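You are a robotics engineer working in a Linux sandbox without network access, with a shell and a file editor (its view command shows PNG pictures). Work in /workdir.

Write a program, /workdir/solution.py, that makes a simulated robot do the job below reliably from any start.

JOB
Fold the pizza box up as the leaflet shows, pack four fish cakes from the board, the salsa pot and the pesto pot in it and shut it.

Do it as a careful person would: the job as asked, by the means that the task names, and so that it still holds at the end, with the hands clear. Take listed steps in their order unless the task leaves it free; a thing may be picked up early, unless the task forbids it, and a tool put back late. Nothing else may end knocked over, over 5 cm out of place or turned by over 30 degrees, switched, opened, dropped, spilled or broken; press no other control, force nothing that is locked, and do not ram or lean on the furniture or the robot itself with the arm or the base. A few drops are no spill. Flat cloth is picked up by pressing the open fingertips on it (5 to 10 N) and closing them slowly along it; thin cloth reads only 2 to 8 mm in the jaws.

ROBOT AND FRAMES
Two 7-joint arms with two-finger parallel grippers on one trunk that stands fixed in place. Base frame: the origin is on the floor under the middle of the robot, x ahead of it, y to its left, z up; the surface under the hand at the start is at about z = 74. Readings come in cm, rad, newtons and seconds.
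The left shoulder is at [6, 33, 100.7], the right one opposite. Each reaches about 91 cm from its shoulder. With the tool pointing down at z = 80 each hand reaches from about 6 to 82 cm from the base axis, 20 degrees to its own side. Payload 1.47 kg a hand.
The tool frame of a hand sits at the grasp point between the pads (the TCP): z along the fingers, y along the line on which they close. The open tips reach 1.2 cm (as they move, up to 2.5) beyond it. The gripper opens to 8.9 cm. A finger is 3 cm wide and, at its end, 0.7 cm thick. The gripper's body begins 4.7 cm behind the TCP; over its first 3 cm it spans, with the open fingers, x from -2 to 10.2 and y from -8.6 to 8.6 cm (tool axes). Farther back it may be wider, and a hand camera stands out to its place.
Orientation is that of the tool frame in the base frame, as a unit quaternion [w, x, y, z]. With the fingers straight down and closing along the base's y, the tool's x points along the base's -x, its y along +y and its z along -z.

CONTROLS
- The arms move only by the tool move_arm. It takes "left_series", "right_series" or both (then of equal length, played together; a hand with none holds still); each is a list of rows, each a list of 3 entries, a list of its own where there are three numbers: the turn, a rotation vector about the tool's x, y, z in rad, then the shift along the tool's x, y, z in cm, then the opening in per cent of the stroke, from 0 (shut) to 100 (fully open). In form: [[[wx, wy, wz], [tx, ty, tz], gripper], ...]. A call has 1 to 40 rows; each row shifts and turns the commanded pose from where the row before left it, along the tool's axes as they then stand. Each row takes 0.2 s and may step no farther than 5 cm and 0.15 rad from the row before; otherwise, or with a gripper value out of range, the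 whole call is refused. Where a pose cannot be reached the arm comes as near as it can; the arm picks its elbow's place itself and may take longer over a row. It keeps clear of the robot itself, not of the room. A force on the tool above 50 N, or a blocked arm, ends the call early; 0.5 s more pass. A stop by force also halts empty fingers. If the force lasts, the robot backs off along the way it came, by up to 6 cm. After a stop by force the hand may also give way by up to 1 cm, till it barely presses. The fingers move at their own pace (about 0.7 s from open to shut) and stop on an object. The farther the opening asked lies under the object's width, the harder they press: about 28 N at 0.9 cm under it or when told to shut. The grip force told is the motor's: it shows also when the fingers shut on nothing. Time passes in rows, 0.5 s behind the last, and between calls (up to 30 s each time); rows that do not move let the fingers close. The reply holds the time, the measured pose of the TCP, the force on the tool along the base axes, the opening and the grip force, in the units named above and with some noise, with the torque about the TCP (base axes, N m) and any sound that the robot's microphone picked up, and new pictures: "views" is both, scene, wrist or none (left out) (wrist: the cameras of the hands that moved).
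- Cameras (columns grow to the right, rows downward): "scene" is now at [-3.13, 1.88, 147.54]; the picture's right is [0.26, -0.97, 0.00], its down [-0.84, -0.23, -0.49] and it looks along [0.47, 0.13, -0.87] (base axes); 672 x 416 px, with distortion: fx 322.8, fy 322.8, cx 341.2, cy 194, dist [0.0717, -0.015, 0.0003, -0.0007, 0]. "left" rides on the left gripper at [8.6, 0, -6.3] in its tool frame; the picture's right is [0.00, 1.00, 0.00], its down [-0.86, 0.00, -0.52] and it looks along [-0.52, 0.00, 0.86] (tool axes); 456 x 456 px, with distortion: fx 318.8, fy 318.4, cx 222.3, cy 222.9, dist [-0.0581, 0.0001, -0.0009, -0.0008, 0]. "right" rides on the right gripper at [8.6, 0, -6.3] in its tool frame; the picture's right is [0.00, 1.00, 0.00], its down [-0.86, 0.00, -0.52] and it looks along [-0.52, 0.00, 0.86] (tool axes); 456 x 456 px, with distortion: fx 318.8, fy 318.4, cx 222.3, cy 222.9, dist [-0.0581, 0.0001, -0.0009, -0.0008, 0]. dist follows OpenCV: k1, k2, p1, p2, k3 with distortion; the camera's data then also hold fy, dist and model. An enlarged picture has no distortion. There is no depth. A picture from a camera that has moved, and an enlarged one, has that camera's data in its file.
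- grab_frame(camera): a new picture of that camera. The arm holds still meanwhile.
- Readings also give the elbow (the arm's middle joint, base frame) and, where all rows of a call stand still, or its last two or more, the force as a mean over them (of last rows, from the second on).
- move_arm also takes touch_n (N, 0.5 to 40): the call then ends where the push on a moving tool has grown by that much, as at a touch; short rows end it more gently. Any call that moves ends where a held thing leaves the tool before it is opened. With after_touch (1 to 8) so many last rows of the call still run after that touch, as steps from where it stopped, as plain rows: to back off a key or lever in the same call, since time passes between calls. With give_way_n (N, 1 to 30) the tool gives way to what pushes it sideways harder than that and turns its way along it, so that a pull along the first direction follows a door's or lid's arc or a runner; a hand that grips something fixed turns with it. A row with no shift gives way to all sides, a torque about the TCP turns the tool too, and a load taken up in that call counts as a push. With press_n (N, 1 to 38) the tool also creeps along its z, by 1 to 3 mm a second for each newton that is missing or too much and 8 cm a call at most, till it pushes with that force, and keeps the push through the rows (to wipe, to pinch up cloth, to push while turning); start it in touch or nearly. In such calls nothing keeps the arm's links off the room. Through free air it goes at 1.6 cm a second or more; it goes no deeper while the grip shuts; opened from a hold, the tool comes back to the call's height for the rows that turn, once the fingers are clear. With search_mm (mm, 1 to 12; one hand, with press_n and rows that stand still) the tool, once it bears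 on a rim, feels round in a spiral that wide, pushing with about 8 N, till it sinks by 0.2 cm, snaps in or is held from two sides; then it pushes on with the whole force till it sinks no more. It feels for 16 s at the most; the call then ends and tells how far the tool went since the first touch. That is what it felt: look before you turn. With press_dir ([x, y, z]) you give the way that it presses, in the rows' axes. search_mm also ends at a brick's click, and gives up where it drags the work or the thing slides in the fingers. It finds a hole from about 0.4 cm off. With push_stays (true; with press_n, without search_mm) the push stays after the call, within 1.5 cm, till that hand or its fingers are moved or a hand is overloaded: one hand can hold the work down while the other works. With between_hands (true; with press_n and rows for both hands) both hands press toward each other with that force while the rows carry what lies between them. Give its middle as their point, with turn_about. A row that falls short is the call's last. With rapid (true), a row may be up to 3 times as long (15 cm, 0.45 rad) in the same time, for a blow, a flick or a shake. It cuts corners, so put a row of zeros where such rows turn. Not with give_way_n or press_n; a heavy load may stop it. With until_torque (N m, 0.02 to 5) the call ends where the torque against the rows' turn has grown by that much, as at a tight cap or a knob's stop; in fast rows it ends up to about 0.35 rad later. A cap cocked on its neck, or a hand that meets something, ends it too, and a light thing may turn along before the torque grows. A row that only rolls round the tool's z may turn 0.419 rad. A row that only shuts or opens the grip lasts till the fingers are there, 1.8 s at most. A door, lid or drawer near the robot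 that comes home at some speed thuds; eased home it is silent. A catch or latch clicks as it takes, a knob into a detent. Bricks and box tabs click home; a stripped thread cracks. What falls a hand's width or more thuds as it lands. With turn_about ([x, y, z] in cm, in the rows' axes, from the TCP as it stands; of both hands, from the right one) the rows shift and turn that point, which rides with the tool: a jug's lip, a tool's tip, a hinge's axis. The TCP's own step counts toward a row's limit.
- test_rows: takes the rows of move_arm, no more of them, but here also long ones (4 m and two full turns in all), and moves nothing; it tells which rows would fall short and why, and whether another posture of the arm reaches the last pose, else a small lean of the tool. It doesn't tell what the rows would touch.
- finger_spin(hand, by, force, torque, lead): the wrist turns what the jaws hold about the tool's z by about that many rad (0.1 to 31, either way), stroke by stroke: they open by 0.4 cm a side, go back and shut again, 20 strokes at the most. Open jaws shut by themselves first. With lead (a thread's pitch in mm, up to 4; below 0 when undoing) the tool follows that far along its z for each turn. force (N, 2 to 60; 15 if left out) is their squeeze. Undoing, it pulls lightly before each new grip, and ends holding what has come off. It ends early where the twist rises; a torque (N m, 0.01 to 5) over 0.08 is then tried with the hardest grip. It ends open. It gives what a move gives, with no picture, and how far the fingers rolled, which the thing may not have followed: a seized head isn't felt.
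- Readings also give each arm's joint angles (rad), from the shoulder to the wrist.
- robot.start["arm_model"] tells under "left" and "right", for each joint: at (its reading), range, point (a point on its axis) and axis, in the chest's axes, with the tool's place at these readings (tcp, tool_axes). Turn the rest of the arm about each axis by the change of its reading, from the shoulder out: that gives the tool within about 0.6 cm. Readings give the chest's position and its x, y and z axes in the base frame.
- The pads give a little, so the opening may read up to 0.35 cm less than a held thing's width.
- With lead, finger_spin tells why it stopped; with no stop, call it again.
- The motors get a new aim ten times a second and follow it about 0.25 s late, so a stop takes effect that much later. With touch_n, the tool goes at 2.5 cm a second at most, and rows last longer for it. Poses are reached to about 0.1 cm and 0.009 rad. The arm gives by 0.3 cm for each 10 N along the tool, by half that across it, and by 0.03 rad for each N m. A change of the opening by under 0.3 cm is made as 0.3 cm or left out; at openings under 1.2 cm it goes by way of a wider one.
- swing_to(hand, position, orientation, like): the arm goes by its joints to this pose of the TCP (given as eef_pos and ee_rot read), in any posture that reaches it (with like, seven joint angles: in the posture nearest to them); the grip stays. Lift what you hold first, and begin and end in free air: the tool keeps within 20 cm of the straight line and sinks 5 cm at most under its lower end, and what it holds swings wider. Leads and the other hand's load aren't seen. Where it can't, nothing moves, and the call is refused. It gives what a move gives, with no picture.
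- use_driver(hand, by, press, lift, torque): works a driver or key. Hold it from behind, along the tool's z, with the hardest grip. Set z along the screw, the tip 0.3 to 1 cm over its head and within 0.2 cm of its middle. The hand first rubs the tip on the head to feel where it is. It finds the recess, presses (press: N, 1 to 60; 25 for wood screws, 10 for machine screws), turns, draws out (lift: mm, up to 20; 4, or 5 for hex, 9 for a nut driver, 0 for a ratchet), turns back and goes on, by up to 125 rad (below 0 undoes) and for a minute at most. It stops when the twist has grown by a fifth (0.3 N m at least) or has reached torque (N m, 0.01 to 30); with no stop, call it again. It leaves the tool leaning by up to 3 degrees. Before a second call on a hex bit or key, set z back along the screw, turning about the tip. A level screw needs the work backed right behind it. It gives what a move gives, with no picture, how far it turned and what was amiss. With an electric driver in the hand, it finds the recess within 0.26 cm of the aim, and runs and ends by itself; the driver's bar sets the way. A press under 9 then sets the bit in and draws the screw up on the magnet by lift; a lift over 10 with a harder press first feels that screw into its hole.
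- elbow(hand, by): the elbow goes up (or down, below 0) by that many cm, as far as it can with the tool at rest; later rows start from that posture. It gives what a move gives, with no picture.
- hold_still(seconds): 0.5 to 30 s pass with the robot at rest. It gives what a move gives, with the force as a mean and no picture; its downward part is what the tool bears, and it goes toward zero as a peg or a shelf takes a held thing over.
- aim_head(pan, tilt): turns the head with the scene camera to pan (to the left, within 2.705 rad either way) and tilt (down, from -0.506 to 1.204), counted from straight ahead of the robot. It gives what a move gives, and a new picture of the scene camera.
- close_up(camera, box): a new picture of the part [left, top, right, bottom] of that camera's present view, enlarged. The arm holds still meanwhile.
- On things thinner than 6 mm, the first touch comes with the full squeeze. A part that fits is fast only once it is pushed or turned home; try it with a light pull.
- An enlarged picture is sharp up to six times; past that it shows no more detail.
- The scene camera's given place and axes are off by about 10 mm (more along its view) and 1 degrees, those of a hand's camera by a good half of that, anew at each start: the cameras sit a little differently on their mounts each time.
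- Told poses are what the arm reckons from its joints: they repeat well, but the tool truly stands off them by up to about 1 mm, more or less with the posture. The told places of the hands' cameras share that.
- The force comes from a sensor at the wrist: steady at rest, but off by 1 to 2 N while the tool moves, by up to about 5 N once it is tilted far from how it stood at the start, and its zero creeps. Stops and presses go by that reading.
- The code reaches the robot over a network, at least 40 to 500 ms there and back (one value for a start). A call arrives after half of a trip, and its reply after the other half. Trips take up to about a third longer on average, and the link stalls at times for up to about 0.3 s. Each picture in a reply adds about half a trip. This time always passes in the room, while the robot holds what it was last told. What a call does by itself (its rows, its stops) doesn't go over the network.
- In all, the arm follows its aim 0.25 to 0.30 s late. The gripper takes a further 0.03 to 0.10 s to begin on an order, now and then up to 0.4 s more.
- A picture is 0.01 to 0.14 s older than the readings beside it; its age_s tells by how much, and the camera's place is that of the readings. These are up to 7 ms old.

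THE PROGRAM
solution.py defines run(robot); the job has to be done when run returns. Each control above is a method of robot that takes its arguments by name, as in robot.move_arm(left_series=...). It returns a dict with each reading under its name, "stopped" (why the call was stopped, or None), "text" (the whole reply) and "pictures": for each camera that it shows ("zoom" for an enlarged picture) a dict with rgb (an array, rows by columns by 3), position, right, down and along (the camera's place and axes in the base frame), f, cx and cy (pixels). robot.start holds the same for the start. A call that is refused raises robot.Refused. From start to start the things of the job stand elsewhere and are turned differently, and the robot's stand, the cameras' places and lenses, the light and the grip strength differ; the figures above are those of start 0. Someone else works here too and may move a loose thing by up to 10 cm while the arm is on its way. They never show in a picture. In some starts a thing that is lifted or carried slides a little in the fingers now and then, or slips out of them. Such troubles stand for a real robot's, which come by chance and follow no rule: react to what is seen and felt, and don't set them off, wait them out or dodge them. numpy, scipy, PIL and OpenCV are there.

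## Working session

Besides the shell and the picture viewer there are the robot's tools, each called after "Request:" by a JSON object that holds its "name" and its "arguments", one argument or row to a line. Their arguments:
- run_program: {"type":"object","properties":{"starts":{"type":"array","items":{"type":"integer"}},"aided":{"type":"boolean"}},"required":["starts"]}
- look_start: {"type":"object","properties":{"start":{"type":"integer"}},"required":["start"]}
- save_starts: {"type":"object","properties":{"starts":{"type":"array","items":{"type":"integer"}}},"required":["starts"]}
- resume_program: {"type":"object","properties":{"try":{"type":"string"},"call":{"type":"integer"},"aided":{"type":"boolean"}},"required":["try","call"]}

Start 0 reads:
time: 0.0
left_eef_pos: [43.88, 44.63, 105.91]
left_ee_rot: [0.0, -0.001, 1.0, 0.0]
left_contact_force: [0.0, 0.0, 0.0]
left_ft_torque: [0.0, 0.0, 0.0]
left_grip_width: 8.89
left_finger_force: 0.0
left_joint angles: [-0.908, -0.33, 0.517, 2.063, 0.164, 1.37, 2.697]
left_elbow: [4.9, 27.3, 129.87]
right_eef_pos: [46.28, -0.64, 101.56]
right_ee_rot: [0.0, -0.001, 1.0, 0.0]
right_contact_force: [0.0, 0.0, 0.0]
right_ft_torque: [0.0, 0.0, 0.0]
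right_grip_width: 8.89
right_finger_force: 0.1
right_joint angles: [0.421, 0.138, 0.276, 1.742, -0.04, 1.269, -2.436]
right_elbow: [13.69, -28.01, 128.99]
chest position: [-0.01, 0.01, 100.71]
chest axes: [[1.0, 0.0004, 0.0], [-0.0004, 1.0, 0.0], [0.0, 0.0, 1.0]]
head pan, tilt: [0.262, 1.061]
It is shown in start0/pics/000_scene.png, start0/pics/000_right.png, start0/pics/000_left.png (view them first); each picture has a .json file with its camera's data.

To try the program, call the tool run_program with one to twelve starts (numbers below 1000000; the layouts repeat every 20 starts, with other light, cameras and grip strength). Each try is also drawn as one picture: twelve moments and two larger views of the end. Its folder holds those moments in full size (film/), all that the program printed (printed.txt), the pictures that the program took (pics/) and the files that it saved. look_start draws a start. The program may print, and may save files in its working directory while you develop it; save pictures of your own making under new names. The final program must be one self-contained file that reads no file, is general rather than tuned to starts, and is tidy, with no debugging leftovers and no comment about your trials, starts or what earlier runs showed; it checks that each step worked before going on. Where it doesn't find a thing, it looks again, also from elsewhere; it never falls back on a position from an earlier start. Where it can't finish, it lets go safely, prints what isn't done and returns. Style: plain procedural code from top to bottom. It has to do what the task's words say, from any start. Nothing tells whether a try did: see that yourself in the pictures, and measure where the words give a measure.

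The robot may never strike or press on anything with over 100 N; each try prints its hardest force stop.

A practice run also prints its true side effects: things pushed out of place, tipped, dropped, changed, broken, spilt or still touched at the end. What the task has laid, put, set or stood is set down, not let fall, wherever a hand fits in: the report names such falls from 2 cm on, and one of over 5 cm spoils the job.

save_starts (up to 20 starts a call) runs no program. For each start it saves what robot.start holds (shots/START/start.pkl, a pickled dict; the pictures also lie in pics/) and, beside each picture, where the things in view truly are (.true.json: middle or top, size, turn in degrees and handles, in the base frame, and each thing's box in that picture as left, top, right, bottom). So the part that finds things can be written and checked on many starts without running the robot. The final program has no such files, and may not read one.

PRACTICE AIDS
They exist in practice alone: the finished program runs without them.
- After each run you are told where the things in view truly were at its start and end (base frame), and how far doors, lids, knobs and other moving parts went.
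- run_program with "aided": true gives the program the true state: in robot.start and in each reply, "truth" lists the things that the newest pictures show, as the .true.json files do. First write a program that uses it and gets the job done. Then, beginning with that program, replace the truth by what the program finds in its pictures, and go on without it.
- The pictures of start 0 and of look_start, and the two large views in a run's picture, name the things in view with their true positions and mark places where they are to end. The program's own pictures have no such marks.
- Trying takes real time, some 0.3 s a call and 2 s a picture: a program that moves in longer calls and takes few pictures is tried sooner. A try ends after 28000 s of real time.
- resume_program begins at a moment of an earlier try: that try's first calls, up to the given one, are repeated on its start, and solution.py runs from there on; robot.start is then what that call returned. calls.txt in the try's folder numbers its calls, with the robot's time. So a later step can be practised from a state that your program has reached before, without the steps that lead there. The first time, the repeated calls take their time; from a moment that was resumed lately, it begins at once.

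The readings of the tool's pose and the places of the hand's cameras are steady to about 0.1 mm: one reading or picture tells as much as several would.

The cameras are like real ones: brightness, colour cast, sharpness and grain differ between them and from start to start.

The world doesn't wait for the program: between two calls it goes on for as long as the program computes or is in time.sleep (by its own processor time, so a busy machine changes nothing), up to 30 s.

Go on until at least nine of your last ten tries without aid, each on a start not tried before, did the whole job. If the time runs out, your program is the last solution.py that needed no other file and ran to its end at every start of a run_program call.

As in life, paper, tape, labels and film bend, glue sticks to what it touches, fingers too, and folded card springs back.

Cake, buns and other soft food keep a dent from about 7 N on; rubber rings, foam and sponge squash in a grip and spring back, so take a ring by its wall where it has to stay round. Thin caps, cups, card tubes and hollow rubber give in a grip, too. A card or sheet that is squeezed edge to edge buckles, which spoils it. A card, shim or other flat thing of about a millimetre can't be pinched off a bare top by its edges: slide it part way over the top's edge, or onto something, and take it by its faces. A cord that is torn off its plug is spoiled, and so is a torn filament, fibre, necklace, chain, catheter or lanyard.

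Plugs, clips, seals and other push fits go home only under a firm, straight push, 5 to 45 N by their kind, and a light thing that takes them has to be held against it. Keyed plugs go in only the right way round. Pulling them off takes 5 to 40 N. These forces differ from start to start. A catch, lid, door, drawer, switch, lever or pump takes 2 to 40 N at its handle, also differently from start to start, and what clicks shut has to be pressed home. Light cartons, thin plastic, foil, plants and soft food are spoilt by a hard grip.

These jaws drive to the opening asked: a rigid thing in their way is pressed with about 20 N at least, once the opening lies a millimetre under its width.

```bash
cd /workdir; ls -laR . | head -50; cat start0/pics/*.json
```

```text
.:
total 16
drwxr-xr-x  4 agent agent 4096 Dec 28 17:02 .
drwxr-xr-x 22 root  root  4096 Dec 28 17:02 ..
drwxr-xr-x  2 agent agent 4096 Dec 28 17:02 pics
drwxr-xr-x  3 agent agent 4096 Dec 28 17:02 start0

./pics:
total 8
drwxr-xr-x 2 agent agent 4096 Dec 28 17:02 .
drwxr-xr-x 4 agent agent 4096 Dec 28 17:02 ..

./start0:
total 12
drwxr-xr-x 3 agent agent 4096 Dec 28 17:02 .
drwxr-xr-x 4 agent agent 4096 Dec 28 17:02 ..
drwxr-xr-x 2 agent agent 4096 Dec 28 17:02 pics

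./start0/pics:
total 908
drwxr-xr-x 2 agent agent   4096 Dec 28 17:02 .
drwxr-xr-x 3 agent agent   4096 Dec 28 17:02 ..
-rw-r--r-- 1 agent agent    271 Jan  1  1970 000_left.json
-rw-r--r-- 1 agent agent 248239 Jan  1  1970 000_left.png
-rw-r--r-- 1 agent agent    272 Jan  1  1970 000_right.json
-rw-r--r-- 1 agent agent 283396 Jan  1  1970 000_right.png
-rw-r--r-- 1 agent agent    272 Jan  1  1970 000_scene.json
-rw-r--r-- 1 agent agent 371599 Jan  1  1970 000_scene.png
{"position": [35.24, 44.67, 112.22], "right": [-0.0009, 1.0, -0.0], "down": [0.8561, 0.0008, 0.5169], "along": [0.5169, 0.0004, -0.8561], "f": 318.8, "cx": 222.3, "cy": 222.9, "fy": 318.4, "dist": [-0.0581, 0.0001, -0.0009, -0.0008, 0], "model": "radial", "age_s": 0.033}{"position": [37.6, -0.66, 107.91], "right": [-0.0008, 1.0, -0.0009], "down": [0.8559, 0.0012, 0.517], "along": [0.517, -0.0004, -0.8559], "f": 318.8, "cx": 222.3, "cy": 222.9, "fy": 318.4, "dist": [-0.0581, 0.0001, -0.0009, -0.0008, 0], "model": "radial", "age_s": 0.022}{"position": [-3.13, 1.88, 147.54], "right": [0.2584, -0.966, 0.0], "down": [-0.8432, -0.2255, -0.4879], "along": [0.4714, 0.1261, -0.8729], "f": 322.8, "cx": 341.2, "cy": 194.0, "fy": 322.8, "dist": [0.0717, -0.015, 0.0003, -0.0007, 0], "model": "radial", "age_s": 0.022}
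```

View /workdir/start0/pics/000_scene.png

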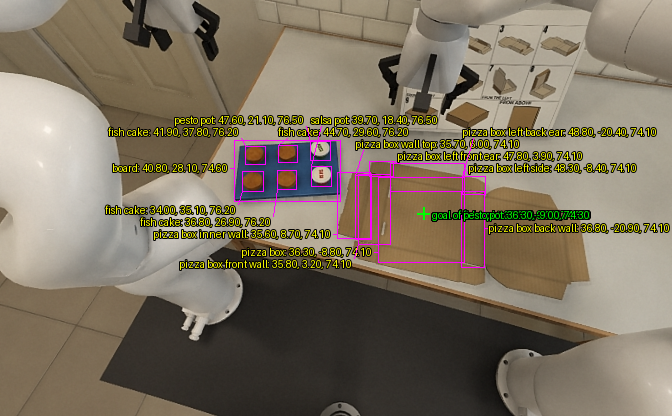

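View /workdir/start0/pics/000_right.png

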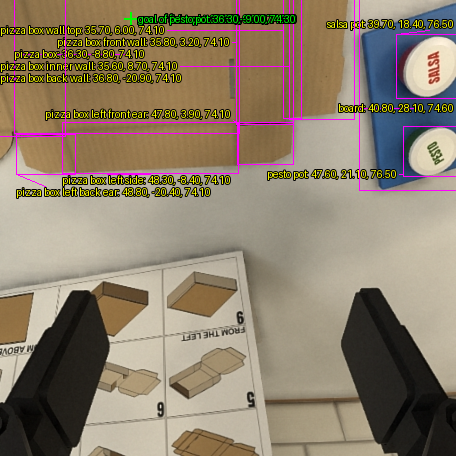

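View /workdir/start0/pics/000_left.png

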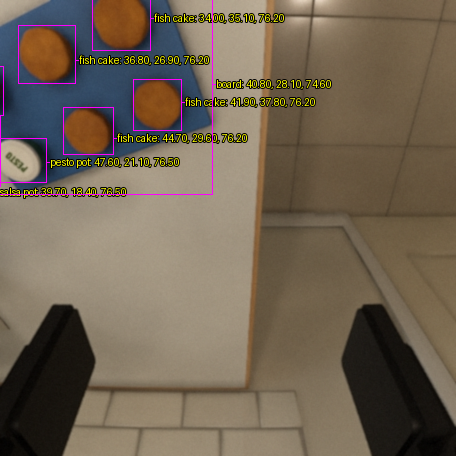

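Request:
{"name": "save_starts", "arguments": {
  "starts": [0,1,2,3,4,5,6,7,8,9,10,11,12,13,14,15,16,17,18,19]
}}

```text
shots/0: start.pkl, pics/000_scene.true.json, pics/000_right.true.json, pics/000_left.true.json
shots/1: start.pkl, pics/000_scene.true.json, pics/000_right.true.json, pics/000_left.true.json
shots/2: start.pkl, pics/000_scene.true.json, pics/000_right.true.json, pics/000_left.true.json
shots/3: start.pkl, pics/000_scene.true.json, pics/000_right.true.json, pics/000_left.true.json
shots/4: start.pkl, pics/000_scene.true.json, pics/000_right.true.json, pics/000_left.true.json
shots/5: start.pkl, pics/000_scene.true.json, pics/000_right.true.json, pics/000_left.true.json
shots/6: start.pkl, pics/000_scene.true.json, pics/000_right.true.json, pics/000_left.true.json
shots/7: start.pkl, pics/000_scene.true.json, pics/000_right.true.json, pics/000_left.true.json
shots/8: start.pkl, pics/000_scene.true.json, pics/000_right.true.json, pics/000_left.true.json
shots/9: start.pkl, pics/000_scene.true.json, pics/000_right.true.json, pics/000_left.true.json
shots/10: start.pkl, pics/000_scene.true.json, pics/000_right.true.json, pics/000_left.true.json
shots/11: start.pkl, pics/000_scene.true.json, pics/000_right.true.json, pics/000_left.true.json
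shots/12: start.pkl, pics/000_scene.true.json, pics/000_right.true.json, pics/000_left.true.json
shots/13: start.pkl, pics/000_scene.true.json, pics/000_right.true.json, pics/000_left.true.json
shots/14: start.pkl, pics/000_scene.true.json, pics/000_right.true.json, pics/000_left.true.json
shots/15: start.pkl, pics/000_scene.true.json, pics/000_right.true.json, pics/000_left.true.json
shots/16: start.pkl, pics/000_scene.true.json, pics/000_right.true.json, pics/000_left.true.json
shots/17: start.pkl, pics/000_scene.true.json, pics/000_right.true.json, pics/000_left.true.json
shots/18: start.pkl, pics/000_scene.true.json, pics/000_right.true.json, pics/000_left.true.json
shots/19: start.pkl, pics/000_scene.true.json, pics/000_right.true.json, pics/000_left.true.json
```

Request:
{"name": "look_start", "arguments": {
  "start": 1
}}

```text
time: 0.0
left_eef_pos: [55.27, 36.74, 102.5]
left_ee_rot: [0.001, 0.0, 1.0, 0.001]
left_contact_force: [0.0, 0.0, 0.0]
left_ft_torque: [0.0, 0.0, 0.0]
left_grip_width: 8.88
left_finger_force: 0.1
left_joint angles: [1.756, -0.606, -1.485, 1.778, -0.611, 1.447, -2.766]
left_elbow: [14.1, 48.09, 124.98]
right_eef_pos: [44.68, -12.0, 103.39]
right_ee_rot: [0.0, 0.0, 1.0, 0.0]
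right_contact_force: [0.0, 0.0, 0.0]
right_ft_torque: [0.0, 0.0, 0.0]
right_grip_width: 8.88
right_finger_force: 0.1
right_joint angles: [0.763, -0.134, -0.248, 1.991, -0.035, 1.281, -2.616]
right_elbow: [7.71, -33.21, 130.39]
chest position: [0.0, -0.01, 100.68]
chest axes: [[1.0, 0.0, 0.0], [0.0, 1.0, 0.0], [0.0, 0.0, 1.0]]
head pan, tilt: [0.054, 0.981]
pictures: runs/002_start1/pics/000_scene.png, runs/002_start1/pics/000_right.png, runs/002_start1/pics/000_left.png
```

```bash
cd /workdir; cat shots/0/pics/000_scene.true.json | python3 -m json.tool --compact | head -c 9000; echo; python3 -c "
import pickle
d=pickle.load(open('shots/0/start.pkl','rb'))
for k,v in d.items():
    if k=='pictures':
        for c,p in v.items(): print(c,{a:(b.shape if a=='rgb' else b) for a,b in p.items()})
    else: print(k,repr(v)[:3000])
"; nproc; free -g; python3 -c "import cv2,scipy,numpy;print(cv2.__version__,scipy.__version__,numpy.__version__)"; pip list 2>/dev/null
```

```text
{"time_s":0.0,"things":[{"name":"pizza box","centre":[36.3,-8.8,74.1],"size":[19.3,19.3,0.3],"yaw":-178.0,"tilt":0,"foot_top_z":[74.0,74.3],"box":[378,177,464,262]},{"name":"fish cake","centre":[44.7,29.6,76.2],"size":[5.0,5.0,2.1],"yaw":169.0,"tilt":0,"foot_top_z":[75.2,77.3],"box":[278,145,297,162]},{"name":"pizza box inside","top":[36.3,-9.0,74.3],"size":[16.6,15.6],"yaw":-178.0},{"name":"fish cake","centre":[34.0,35.1,76.2],"size":[5.0,5.0,2.1],"yaw":19.0,"tilt":0,"foot_top_z":[75.2,77.3],"box":[242,171,263,191]},{"name":"fish cake","centre":[36.8,26.9,76.2],"size":[5.0,5.0,2.1],"yaw":119.0,"tilt":0,"foot_top_z":[75.2,77.3],"box":[277,170,296,189]},{"name":"fish cake","centre":[41.9,37.8,76.2],"size":[5.0,5.0,2.1],"yaw":69.0,"tilt":0,"foot_top_z":[75.2,77.3],"box":[245,146,265,164]},{"name":"salsa pot","centre":[39.7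,18.4,76.5],"size":[5.0,5.0,2.7],"yaw":-161.0,"tilt":0,"foot_top_z":[75.2,77.9],"box":[311,166,331,186]},{"name":"pesto pot","centre":[47.6,21.1,76.5],"size":[5.0,5.0,2.7],"yaw":-141.0,"tilt":0,"foot_top_z":[75.2,77.9],"box":[310,141,330,160]},{"name":"pizza box left front ear","centre":[47.8,3.9,74.1],"handles":[[46.8,6.1,74.1]],"moves":"turns","axis":[1.0,0.04,0.0],"pivot":[48.0,1.0,74.1],"now":-0.0,"shut_open":[90.0,0.0],"box":[369,161,393,176]},{"name":"pizza box left side","centre":[48.3,-8.4,74.1],"moves":"turns","axis":[0.04,-1.0,0.0],"pivot":[45.9,-8.5,74.1],"now":0.0,"shut_open":[90.0,0.0],"box":[390,163,464,191]},{"name":"pizza box front wall","centre":[35.8,3.2,74.1],"moves":"turns","axis":[1.0,0.04,0.0],"pivot":[35.9,0.8,74.1],"now":-0.0,"shut_open":[90.0,0.0],"box":[358,174,390,244]},{"name":"pizza box wall top","centre":[35.7,6.0,74.1],"moves":"turns","axis":[1.0,0.04,0.0],"pivot":[35.7,5.6,74.1],"now":-0.0,"shut_open":[90.0,0.0],"box":[355,175,371,239]},{"name":"pizza box inner wall","centre":[35.6,8.7,74.1],"handles":[[35.5,10.2,74.1]],"moves":"turns","axis":[1.0,0.04,0.0],"pivot":[35.7,6.3,74.1],"now":0.0,"shut_open":[90.0,0.0],"box":[337,172,370,238]},{"name":"pizza box left back ear","centre":[48.8,-20.4,74.1],"handles":[[47.9,-22.5,74.1]],"moves":"turns","axis":[-1.0,-0.04,0.0],"pivot":[48.8,-17.7,74.1],"now":0.0,"shut_open":[90.0,0.0],"box":[462,176,485,194]},{"name":"pizza box back wall","centre":[36.8,-20.9,74.1],"moves":"turns","axis":[-1.0,-0.04,0.0],"pivot":[36.7,-18.5,74.1],"now":-0.0,"shut_open":[90.0,0.0],"box":[461,191,484,267]},{"name":"board","centre":[40.8,28.1,74.6],"size":[17.0,27.0,1.2],"yaw":-161.0,"tilt":0,"foot_top_z":[74.0,75.2],"box":[234,140,340,201]}]}

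stopped None
text 'time: 0.0\nleft_eef_pos: [43.88, 44.63, 105.91]\nleft_ee_rot: [0.0, -0.001, 1.0, 0.0]\nleft_contact_force: [0.0, 0.0, 0.0]\nleft_ft_torque: [0.0, 0.0, 0.0]\nleft_grip_width: 8.89\nleft_finger_force: 0.0\nleft_joint angles: [-0.908, -0.33, 0.517, 2.063, 0.164, 1.37, 2.697]\nleft_elbow: [4.9, 27.3, 129.87]\nright_eef_pos: [46.28, -0.64, 101.56]\nright_ee_rot: [0.0, -0.001, 1.0, 0.0]\nright_contact_force: [0.0, 0.0, 0.0]\nright_ft_torque: [0.0, 0.0, 0.0]\nright_grip_width: 8.89\nright_finger_force: 0.1\nright_joint angles: [0.421, 0.138, 0.276, 1.742, -0.04, 1.269, -2.436]\nright_elbow: [13.69, -28.01, 128.99]\nchest position: [-0.01, 0.01, 100.71]\nchest axes: [[1.0, 0.0004, 0.0], [-0.0004, 1.0, 0.0], [0.0, 0.0, 1.0]]\nhead pan, tilt: [0.262, 1.061]'
time 0.0
left_eef_pos [43.88, 44.63, 105.91]
left_ee_rot [0.0, -0.001, 1.0, 0.0]
left_contact_force [0.0, 0.0, 0.0]
left_ft_torque [0.0, 0.0, 0.0]
left_grip_width 8.89
left_finger_force 0.0
left_joint angles [-0.908, -0.33, 0.517, 2.063, 0.164, 1.37, 2.697]
left_elbow [4.9, 27.3, 129.87]
right_eef_pos [46.28, -0.64, 101.56]
right_ee_rot [0.0, -0.001, 1.0, 0.0]
right_contact_force [0.0, 0.0, 0.0]
right_ft_torque [0.0, 0.0, 0.0]
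right_grip_width 8.89
right_finger_force 0.1
right_joint angles [0.421, 0.138, 0.276, 1.742, -0.04, 1.269, -2.436]
right_elbow [13.69, -28.01, 128.99]
chest position [-0.01, 0.01, 100.71]
chest axes [[1.0, 0.0004, 0.0], [-0.0004, 1.0, 0.0], [0.0, 0.0, 1.0]]
head pan, tilt [0.262, 1.061]
scene {'position': array([ -3.13,   1.88, 147.54]), 'right': array([ 0.2584, -0.966 ,  0.    ]), 'down': array([-0.8432, -0.2255, -0.4879]), 'along': array([ 0.4714,  0.1261, -0.8729]), 'f': 322.8, 'cx': 341.2, 'cy': 194.0, 'fy': 322.8, 'dist': array([ 0.0717, -0.015 ,  0.0003, -0.0007,  0.    ]), 'model': 'radial', 'age_s': 0.022, 'rgb': (416, 672, 3)}
right {'position': array([ 37.6 ,  -0.66, 107.91]), 'right': array([-8.e-04,  1.e+00, -9.e-04]), 'down': array([0.8559, 0.0012, 0.517 ]), 'along': array([ 5.170e-01, -4.000e-04, -8.559e-01]), 'f': 318.8, 'cx': 222.3, 'cy': 222.9, 'fy': 318.4, 'dist': array([-0.0581,  0.0001, -0.0009, -0.0008,  0.    ]), 'model': 'radial', 'age_s': 0.022, 'rgb': (456, 456, 3)}
left {'position': array([ 35.24,  44.67, 112.22]), 'right': array([-9.e-04,  1.e+00, -0.e+00]), 'down': array([8.561e-01, 8.000e-04, 5.169e-01]), 'along': array([ 5.169e-01,  4.000e-04, -8.561e-01]), 'f': 318.8, 'cx': 222.3, 'cy': 222.9, 'fy': 318.4, 'dist': array([-0.0581,  0.0001, -0.0009, -0.0008,  0.    ]), 'model': 'radial', 'age_s': 0.033, 'rgb': (456, 456, 3)}
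arm_model {'left': {'at': [-0.9067, -0.32934, 0.51679, 2.0628, 0.16371, 1.37026, 2.69618], 'range': [[-3.05433, 3.05433], [-2.02458, 2.05949], [-3.05433, 3.05433], [-0.05236, 3.15905], [-3.05433, 3.05433], [-1.65806, 3.10669], [-3.05433, 3.05433]], 'point': [[6.0, 33.0, 0.0], [6.0, 33.0, 0.0], [0.16, 25.54, 27.73], [4.86, 27.34, 29.2], [37.06, 41.34, 29.87], [37.06, 41.34, 29.87], [43.91, 44.62, 20.17]], 'axis': [[0.0, 0.0, -1.0], [-0.7875, 0.6163, 0.0], [0.1994, 0.2547, -0.9462], [-0.3965, 0.904, 0.1598], [-0.884, -0.4229, 0.1992], [-0.4316, 0.9021, 0.0001], [0.0001, -0.0001, 1.0]], 'slides': [False, False, False, False, False, False, False], 'tcp': [43.91, 44.63, 5.19], 'tool_axes': [[-1.0, -0.0008, 0.0001], [-0.0008, 1.0, 0.0001], [-0.0001, 0.0001, -1.0]]}, 'right': {'at': [0.42045, 0.13701, 0.27524, 1.74131, -0.03944, 1.26868, -2.43735], 'range': [[-3.05433, 3.05433], [-2.02458, 2.05949], [-3.05433, 3.05433], [-0.05236, 3.15905], [-3.05433, 3.05433], [-1.65806, 3.10669], [-3.05433, 3.05433]], 'point': [[6.0, -33.0, 0.0], [6.0, -33.0, 0.0], [9.65, -31.37, 29.03], [13.64, -28.02, 28.34], [40.5, -5.57, 25.53], [40.5, -5.57, 25.53], [46.29, -0.65, 15.83]], 'axis': [[0.0, 0.0, 1.0], [-0.4082, 0.9129, 0.0], [0.1247, 0.0558, 0.9906], [-0.6386, 0.7687, 0.0371], [0.7272, 0.6185, -0.2977], [-0.648, 0.7616, -0.0005], [0.0001, -0.0005, -1.0]], 'slides': [False, False, False, False, False, False, False], 'tcp': [46.29, -0.66, 0.85], 'tool_axes': [[-1.0, -0.0007, -0.0001], [-0.0007, 1.0, -0.0005], [0.0001, -0.0005, -1.0]]}}
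2
               total        used        free      shared  buff/cache   available
Mem:               3           0           3           0           0           3
Swap:              0           0           0
4.12.0 1.16.1 2.3.5
```

```bash
cd /workdir; python3 -c "
from PIL import Image
for k in range(2):
    W=Image.new('RGB',(672*3,416*4))
    for i in range(10):
        im=Image.open(f'shots/{k*10+i}/pics/000_scene.png')
        W.paste(im,((i%3)*672,(i//3)*416))
    W.save(f'pics/sheet{k}.png')
"
```

```text
(no output)
```

View /workdir/pics/sheet0.png

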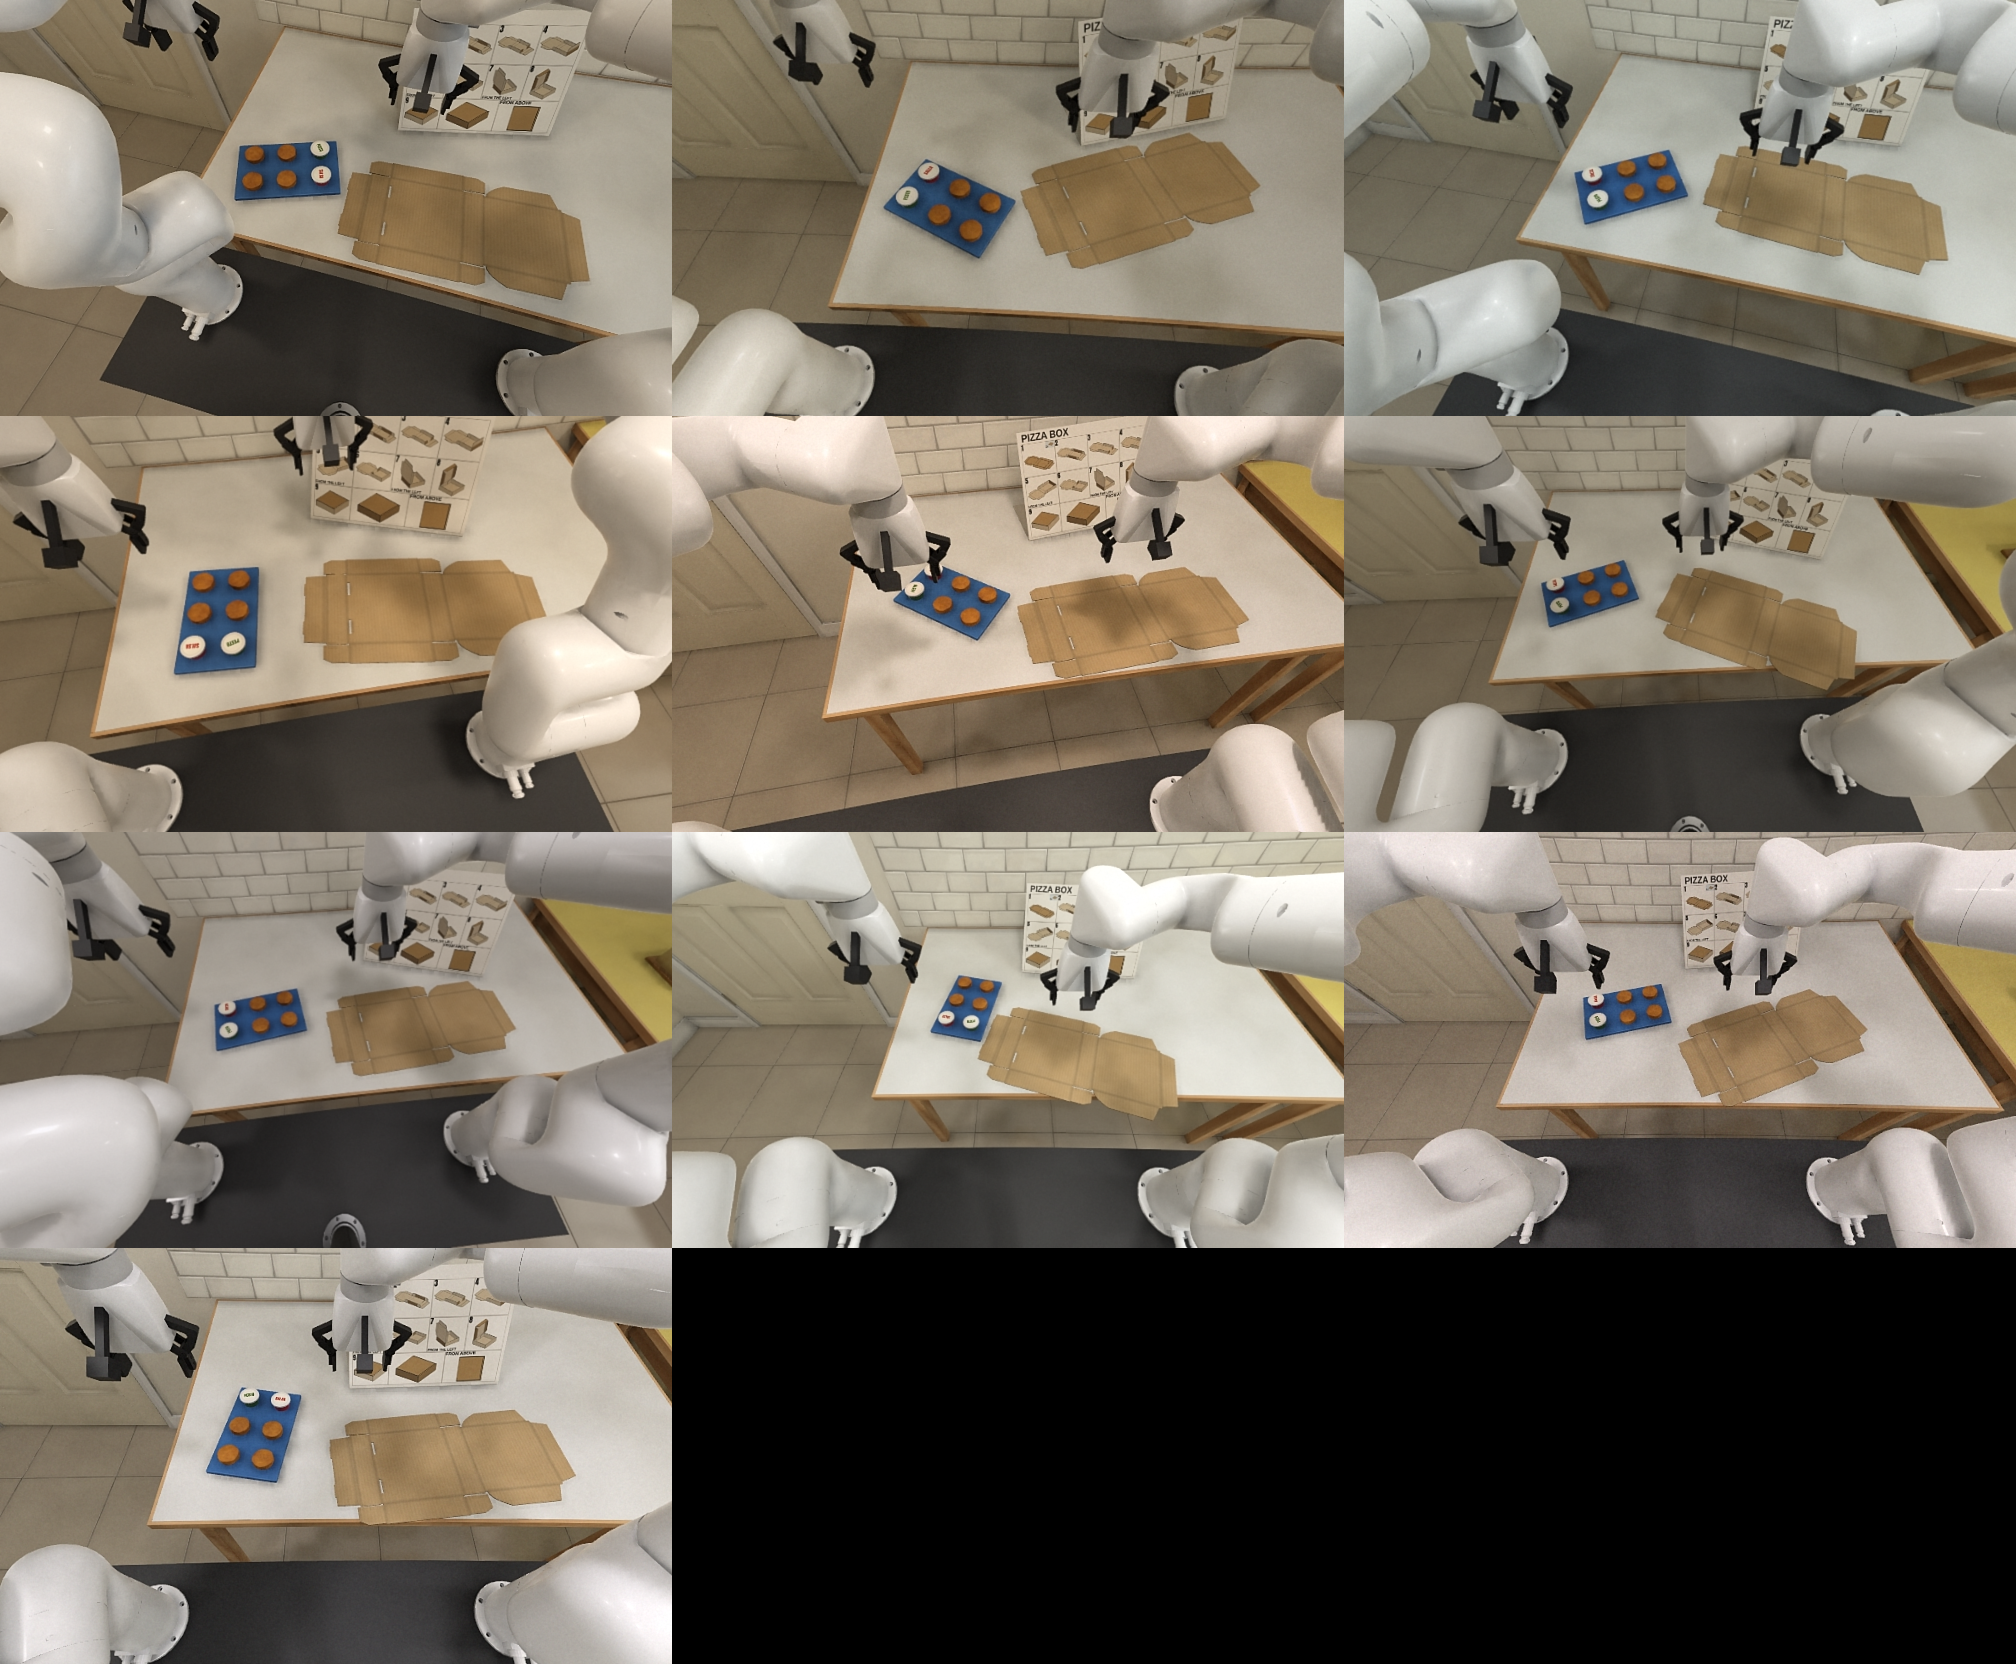

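View /workdir/pics/sheet1.png

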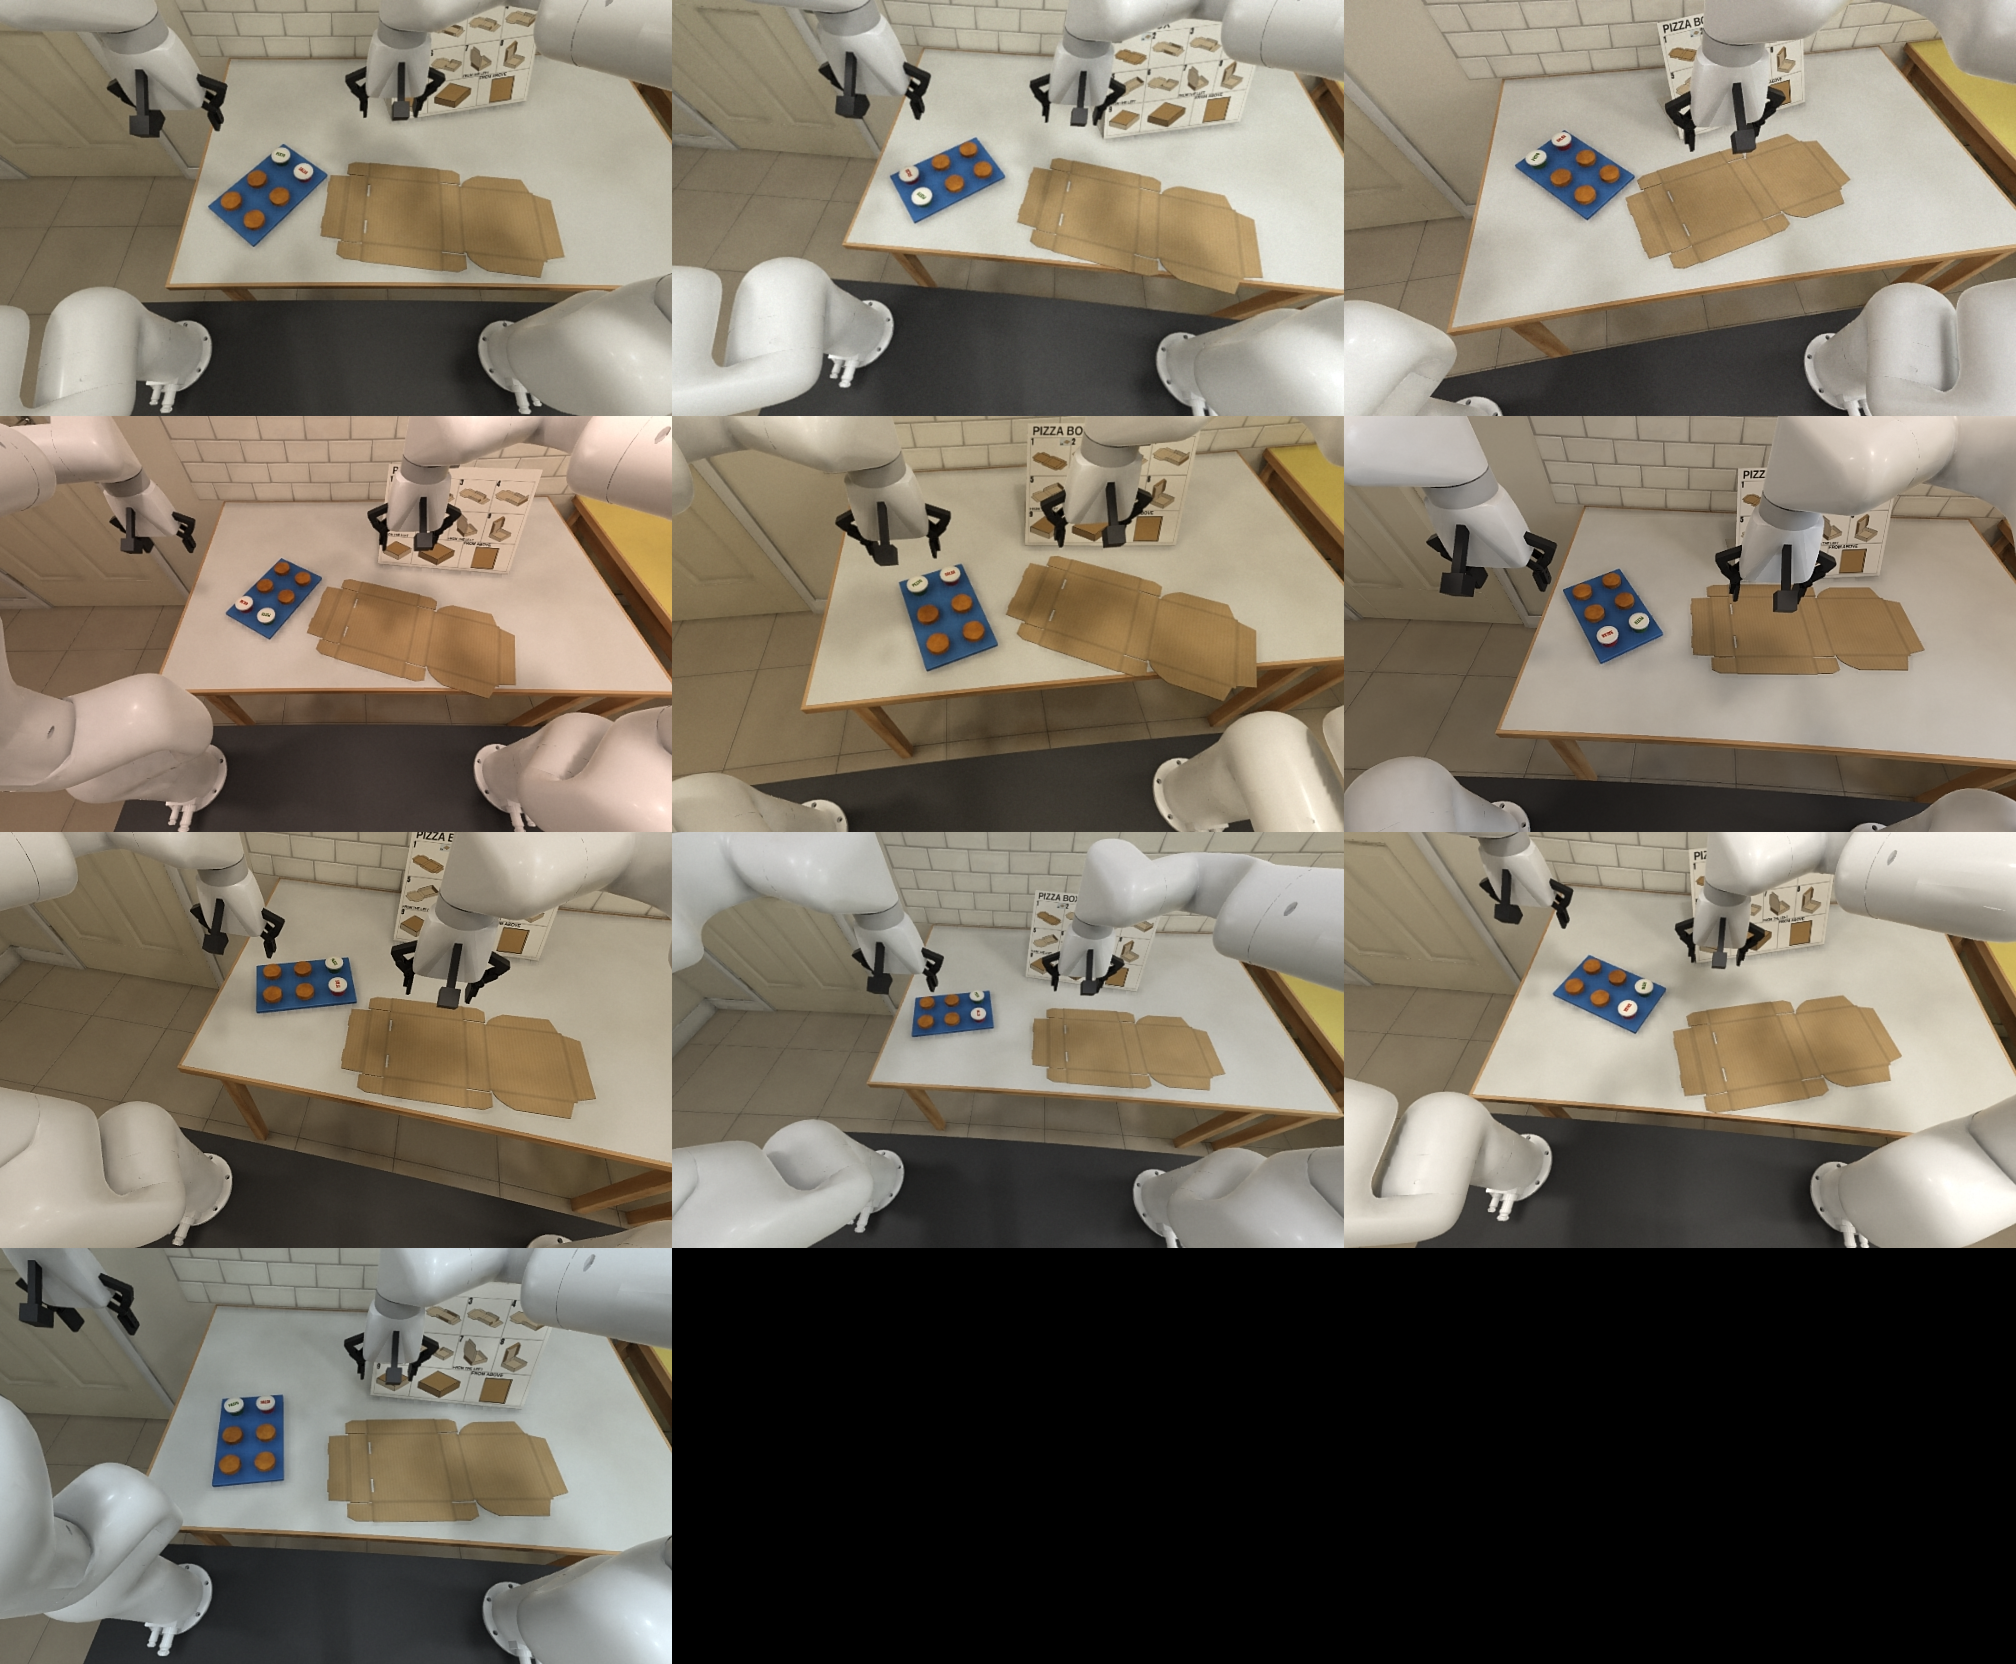

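```bash
cd /workdir; python3 -c "
import json,pickle
for s in range(20):
    T={}
    for c in ['left','right','scene']:
        for t in json.load(open(f'shots/{s}/pics/000_{c}.true.json'))['things']:
            T[t['name']]=t
    b=T['pizza box']; bo=T['board']
    d=pickle.load(open(f'shots/{s}/start.pkl','rb'))
    print(s,b['centre'],b['size'],b['yaw'],'board',bo['centre'],bo['size'],bo['yaw'],T['fish cake']['size'],T['salsa pot']['size'],T['pizza box inside']['size'], d['left_eef_pos'],d['right_eef_pos'])
    print('   ',sorted(n for n in T if 'box' in n))
"
```

```text
0 [36.3, -8.8, 74.1] [19.3, 19.3, 0.3] -178.0 board [40.8, 28.1, 74.6] [17.0, 27.0, 1.2] -161.0 [5.0, 5.0, 2.1] [5.0, 5.0, 2.7] [16.6, 15.6] [43.88, 44.63, 105.91] [46.28, -0.64, 101.56]
    ['pizza box', 'pizza box back wall', 'pizza box front wall', 'pizza box inner wall', 'pizza box inside', 'pizza box left back ear', 'pizza box left front ear', 'pizza box left side', 'pizza box wall top']
1 [47.9, -19.7, 74.1] [19.3, 19.3, 0.3] -159.0 board [44.4, 18.7, 74.6] [17.0, 27.0, 1.2] -26.0 [5.0, 5.0, 2.1] [5.0, 5.0, 2.7] [16.6, 15.6] [55.27, 36.74, 102.5] [44.68, -12.0, 103.39]
    ['pizza box', 'pizza box front wall', 'pizza box inner wall', 'pizza box inside', 'pizza box left front ear', 'pizza box left side', 'pizza box right front ear', 'pizza box right side', 'pizza box wall top']
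2 [55.9, -12.5, 74.1] [19.3, 19.3, 0.3] 175.0 board [50.5, 28.1, 74.6] [17.0, 27.0, 1.2] 31.0 [5.0, 5.0, 2.1] [5.0, 5.0, 2.7] [16.6, 15.6] [40.78, 38.29, 105.16] [45.83, -6.41, 100.18]
    ['pizza box', 'pizza box back wall', 'pizza box front wall', 'pizza box inner wall', 'pizza box inside', 'pizza box right back ear', 'pizza box right front ear', 'pizza box right side', 'pizza box wall top']
3 [39.4, -18.3, 74.1] [19.3, 19.3, 0.3] 173.0 board [42.5, 20.9, 74.6] [17.0, 27.0, 1.2] 86.0 [5.0, 5.0, 2.1] [5.0, 5.0, 2.7] [16.6, 15.6] [41.82, 30.55, 101.62] [55.95, -6.75, 102.87]
    ['box leaflet', 'pizza box', 'pizza box front wall', 'pizza box inner wall', 'pizza box inside', 'pizza box left back ear', 'pizza box left front ear', 'pizza box left side', 'pizza box wall top']Traceback (most recent call last):
  File "<string>", line 8, in <module>
    b=T['pizza box']; bo=T['board']
                         ~^^^^^^^^^
KeyError: 'board'
```

```bash
cd /workdir; python3 -c "
import json,pickle
for s in range(20):
    T={}
    for c in ['left','right','scene']:
        for t in json.load(open(f'shots/{s}/pics/000_{c}.true.json'))['things']:
            T[t['name']]=t
    b=T.get('pizza box',{}); bo=T.get('board',{}); lf=T.get('box leaflet',{})
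    d=pickle.load(open(f'shots/{s}/start.pkl','rb'))
    print(s,b.get('centre'),b.get('size'),b.get('yaw'),'board',bo.get('centre'),bo.get('yaw'),T.get('fish cake',{}).get('size'),T.get('salsa pot',{}).get('size'),'leaf',lf.get('centre'),lf.get('size'),lf.get('yaw'))
"
cat > solution.py <<'E'
import numpy as np, json
from scipy.spatial.transform import Rotation as Rot
def pose(r,h):
    q=r[h+'_ee_rot']; return np.array(r[h+'_eef_pos'],float), Rot.from_quat([q[1],q[2],q[3],q[0]]).as_matrix()
def rows(p,R,p1,R1,g):
    rv=Rot.from_matrix(R.T@R1).as_rotvec()
    n=int(max(1,np.ceil(np.linalg.norm(p1-p)/4),np.ceil(np.linalg.norm(rv)/0.14)))
    out=[]
    for i in range(n):
        Ri=R@Rot.from_rotvec(rv*i/n).as_matrix()
        out.append([list(rv/n),list(Ri.T@(p1-p)/n),g])
    return out
def run(robot):
    r=robot.start
    p,R=pose(r,'right')
    r=robot.move_arm(right_series=rows(p,R,np.array([30,-55,105.]),R,100),views='scene')
    print(r['text'])
    print(json.dumps(r.get('truth')))
    r=robot.aim_head(pan=-0.2,tilt=0.75)
    print(json.dumps(r.get('truth')))
    pic=r['pictures']['scene']
    T={t['name']:t for t in r['truth']}
    b=T['box leaflet']['box']
    robot.close_up(camera='scene',box=b)
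    l,t,rr,bb=b
    w=(rr-l)/2;h=(bb-t)/3
    for i in range(3):
        for j in range(2):
            robot.close_up(camera='scene',box=[int(l+j*w-4),int(t+i*h-4),int(l+(j+1)*w+4),int(t+(i+1)*h+4)])
    c=np.array(T['pizza box']['centre'])
    for dy in (-25,-5,10):
        p,R=pose(r,'right')
        r=robot.move_arm(right_series=rows(p,R,c+np.array([-10,dy,22.]),R,100),views='both')
        print(json.dumps(r.get('truth')))
    p,R=pose(r,'right')
    r=robot.move_arm(right_series=rows(p,R,p,R,0)*5,views='both')
    print(r['text'])
E
```

```text
0 [36.3, -8.8, 74.1] [19.3, 19.3, 0.3] -178.0 board [40.8, 28.1, 74.6] -161.0 [5.0, 5.0, 2.1] [5.0, 5.0, 2.7] leaf None None None
1 [47.9, -19.7, 74.1] [19.3, 19.3, 0.3] -159.0 board [44.4, 18.7, 74.6] -26.0 [5.0, 5.0, 2.1] [5.0, 5.0, 2.7] leaf None None None
2 [55.9, -12.5, 74.1] [19.3, 19.3, 0.3] 175.0 board [50.5, 28.1, 74.6] 31.0 [5.0, 5.0, 2.1] [5.0, 5.0, 2.7] leaf None None None
3 [39.4, -18.3, 74.1] [19.3, 19.3, 0.3] 173.0 board [42.5, 20.9, 74.6] 86.0 [5.0, 5.0, 2.1] [5.0, 5.0, 2.7] leaf [73.3, -26.3, 87.3] [42.0, 19.3, 26.5] -108.0
4 [50.4, -31.0, 74.1] [19.3, 19.3, 0.3] -177.0 board None None [5.0, 5.0, 2.1] [5.0, 5.0, 2.7] leaf None None None
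5 [42.5, -14.2, 74.1] [19.3, 19.3, 0.3] 156.0 board None None [5.0, 5.0, 2.1] [5.0, 5.0, 2.7] leaf None None None
6 [39.8, -21.0, 74.1] [19.3, 19.3, 0.3] -176.0 board None None [5.0, 5.0, 2.1] [5.0, 5.0, 2.7] leaf None None None
7 [44.4, -9.7, 74.1] [19.3, 19.3, 0.3] 164.0 board None None [5.0, 5.0, 2.1] [5.0, 5.0, 2.7] leaf None None None
8 [42.4, -19.0, 74.1] [19.3, 19.3, 0.3] -158.0 board None None [5.0, 5.0, 2.1] [5.0, 5.0, 2.7] leaf None None None
9 [39.4, -19.6, 74.1] [19.3, 19.3, 0.3] -174.0 board [48.8, 19.4, 74.6] -99.0 [5.0, 5.0, 2.1] [5.0, 5.0, 2.7] leaf None None None
10 [38.4, -14.8, 74.1] [19.3, 19.3, 0.3] 173.0 board [44.5, 19.6, 74.6] -130.0 [5.0, 5.0, 2.1] [5.0, 5.0, 2.7] leaf None None None
11 [39.9, -17.7, 74.1] [19.3, 19.3, 0.3] 170.0 board [46.5, 23.6, 74.6] 38.0 [5.0, 5.0, 2.1] [5.0, 5.0, 2.7] leaf None None None
12 [47.1, -17.2, 74.1] [19.3, 19.3, 0.3] -166.0 board None None [5.0, 5.0, 2.1] [5.0, 5.0, 2.7] leaf None None None
13 [44.5, -9.5, 74.1] [19.3, 19.3, 0.3] 162.0 board [55.3, 22.5, 74.6] 58.0 [5.0, 5.0, 2.1] [5.0, 5.0, 2.7] leaf None None None
14 [47.9, -25.5, 74.1] [19.3, 19.3, 0.3] 153.0 board [50.4, 10.7, 74.6] -73.0 [5.0, 5.0, 2.1] [5.0, 5.0, 2.7] leaf None None None
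15 [55.7, -19.2, 74.1] [19.3, 19.3, 0.3] -177.0 board [57.3, 22.2, 74.6] 123.0 [5.0, 5.0, 2.1] [5.0, 5.0, 2.7] leaf None None None
16 [47.1, -7.7, 74.1] [19.3, 19.3, 0.3] -177.0 board [61.0, 27.0, 74.6] -161.0 [5.0, 5.0, 2.1] [5.0, 5.0, 2.7] leaf None None None
17 [47.4, -23.1, 74.1] [19.3, 19.3, 0.3] 180.0 board [57.2, 25.0, 74.6] -168.0 [5.0, 5.0, 2.1] [5.0, 5.0, 2.7] leaf None None None
18 [37.5, -16.4, 74.1] [19.3, 19.3, 0.3] -165.0 board [52.5, 24.0, 74.6] 157.0 [5.0, 5.0, 2.1] [5.0, 5.0, 2.7] leaf None None None
19 [38.3, -14.1, 74.1] [19.3, 19.3, 0.3] -176.0 board None None [5.0, 5.0, 2.1] [5.0, 5.0, 2.7] leaf None None None
```

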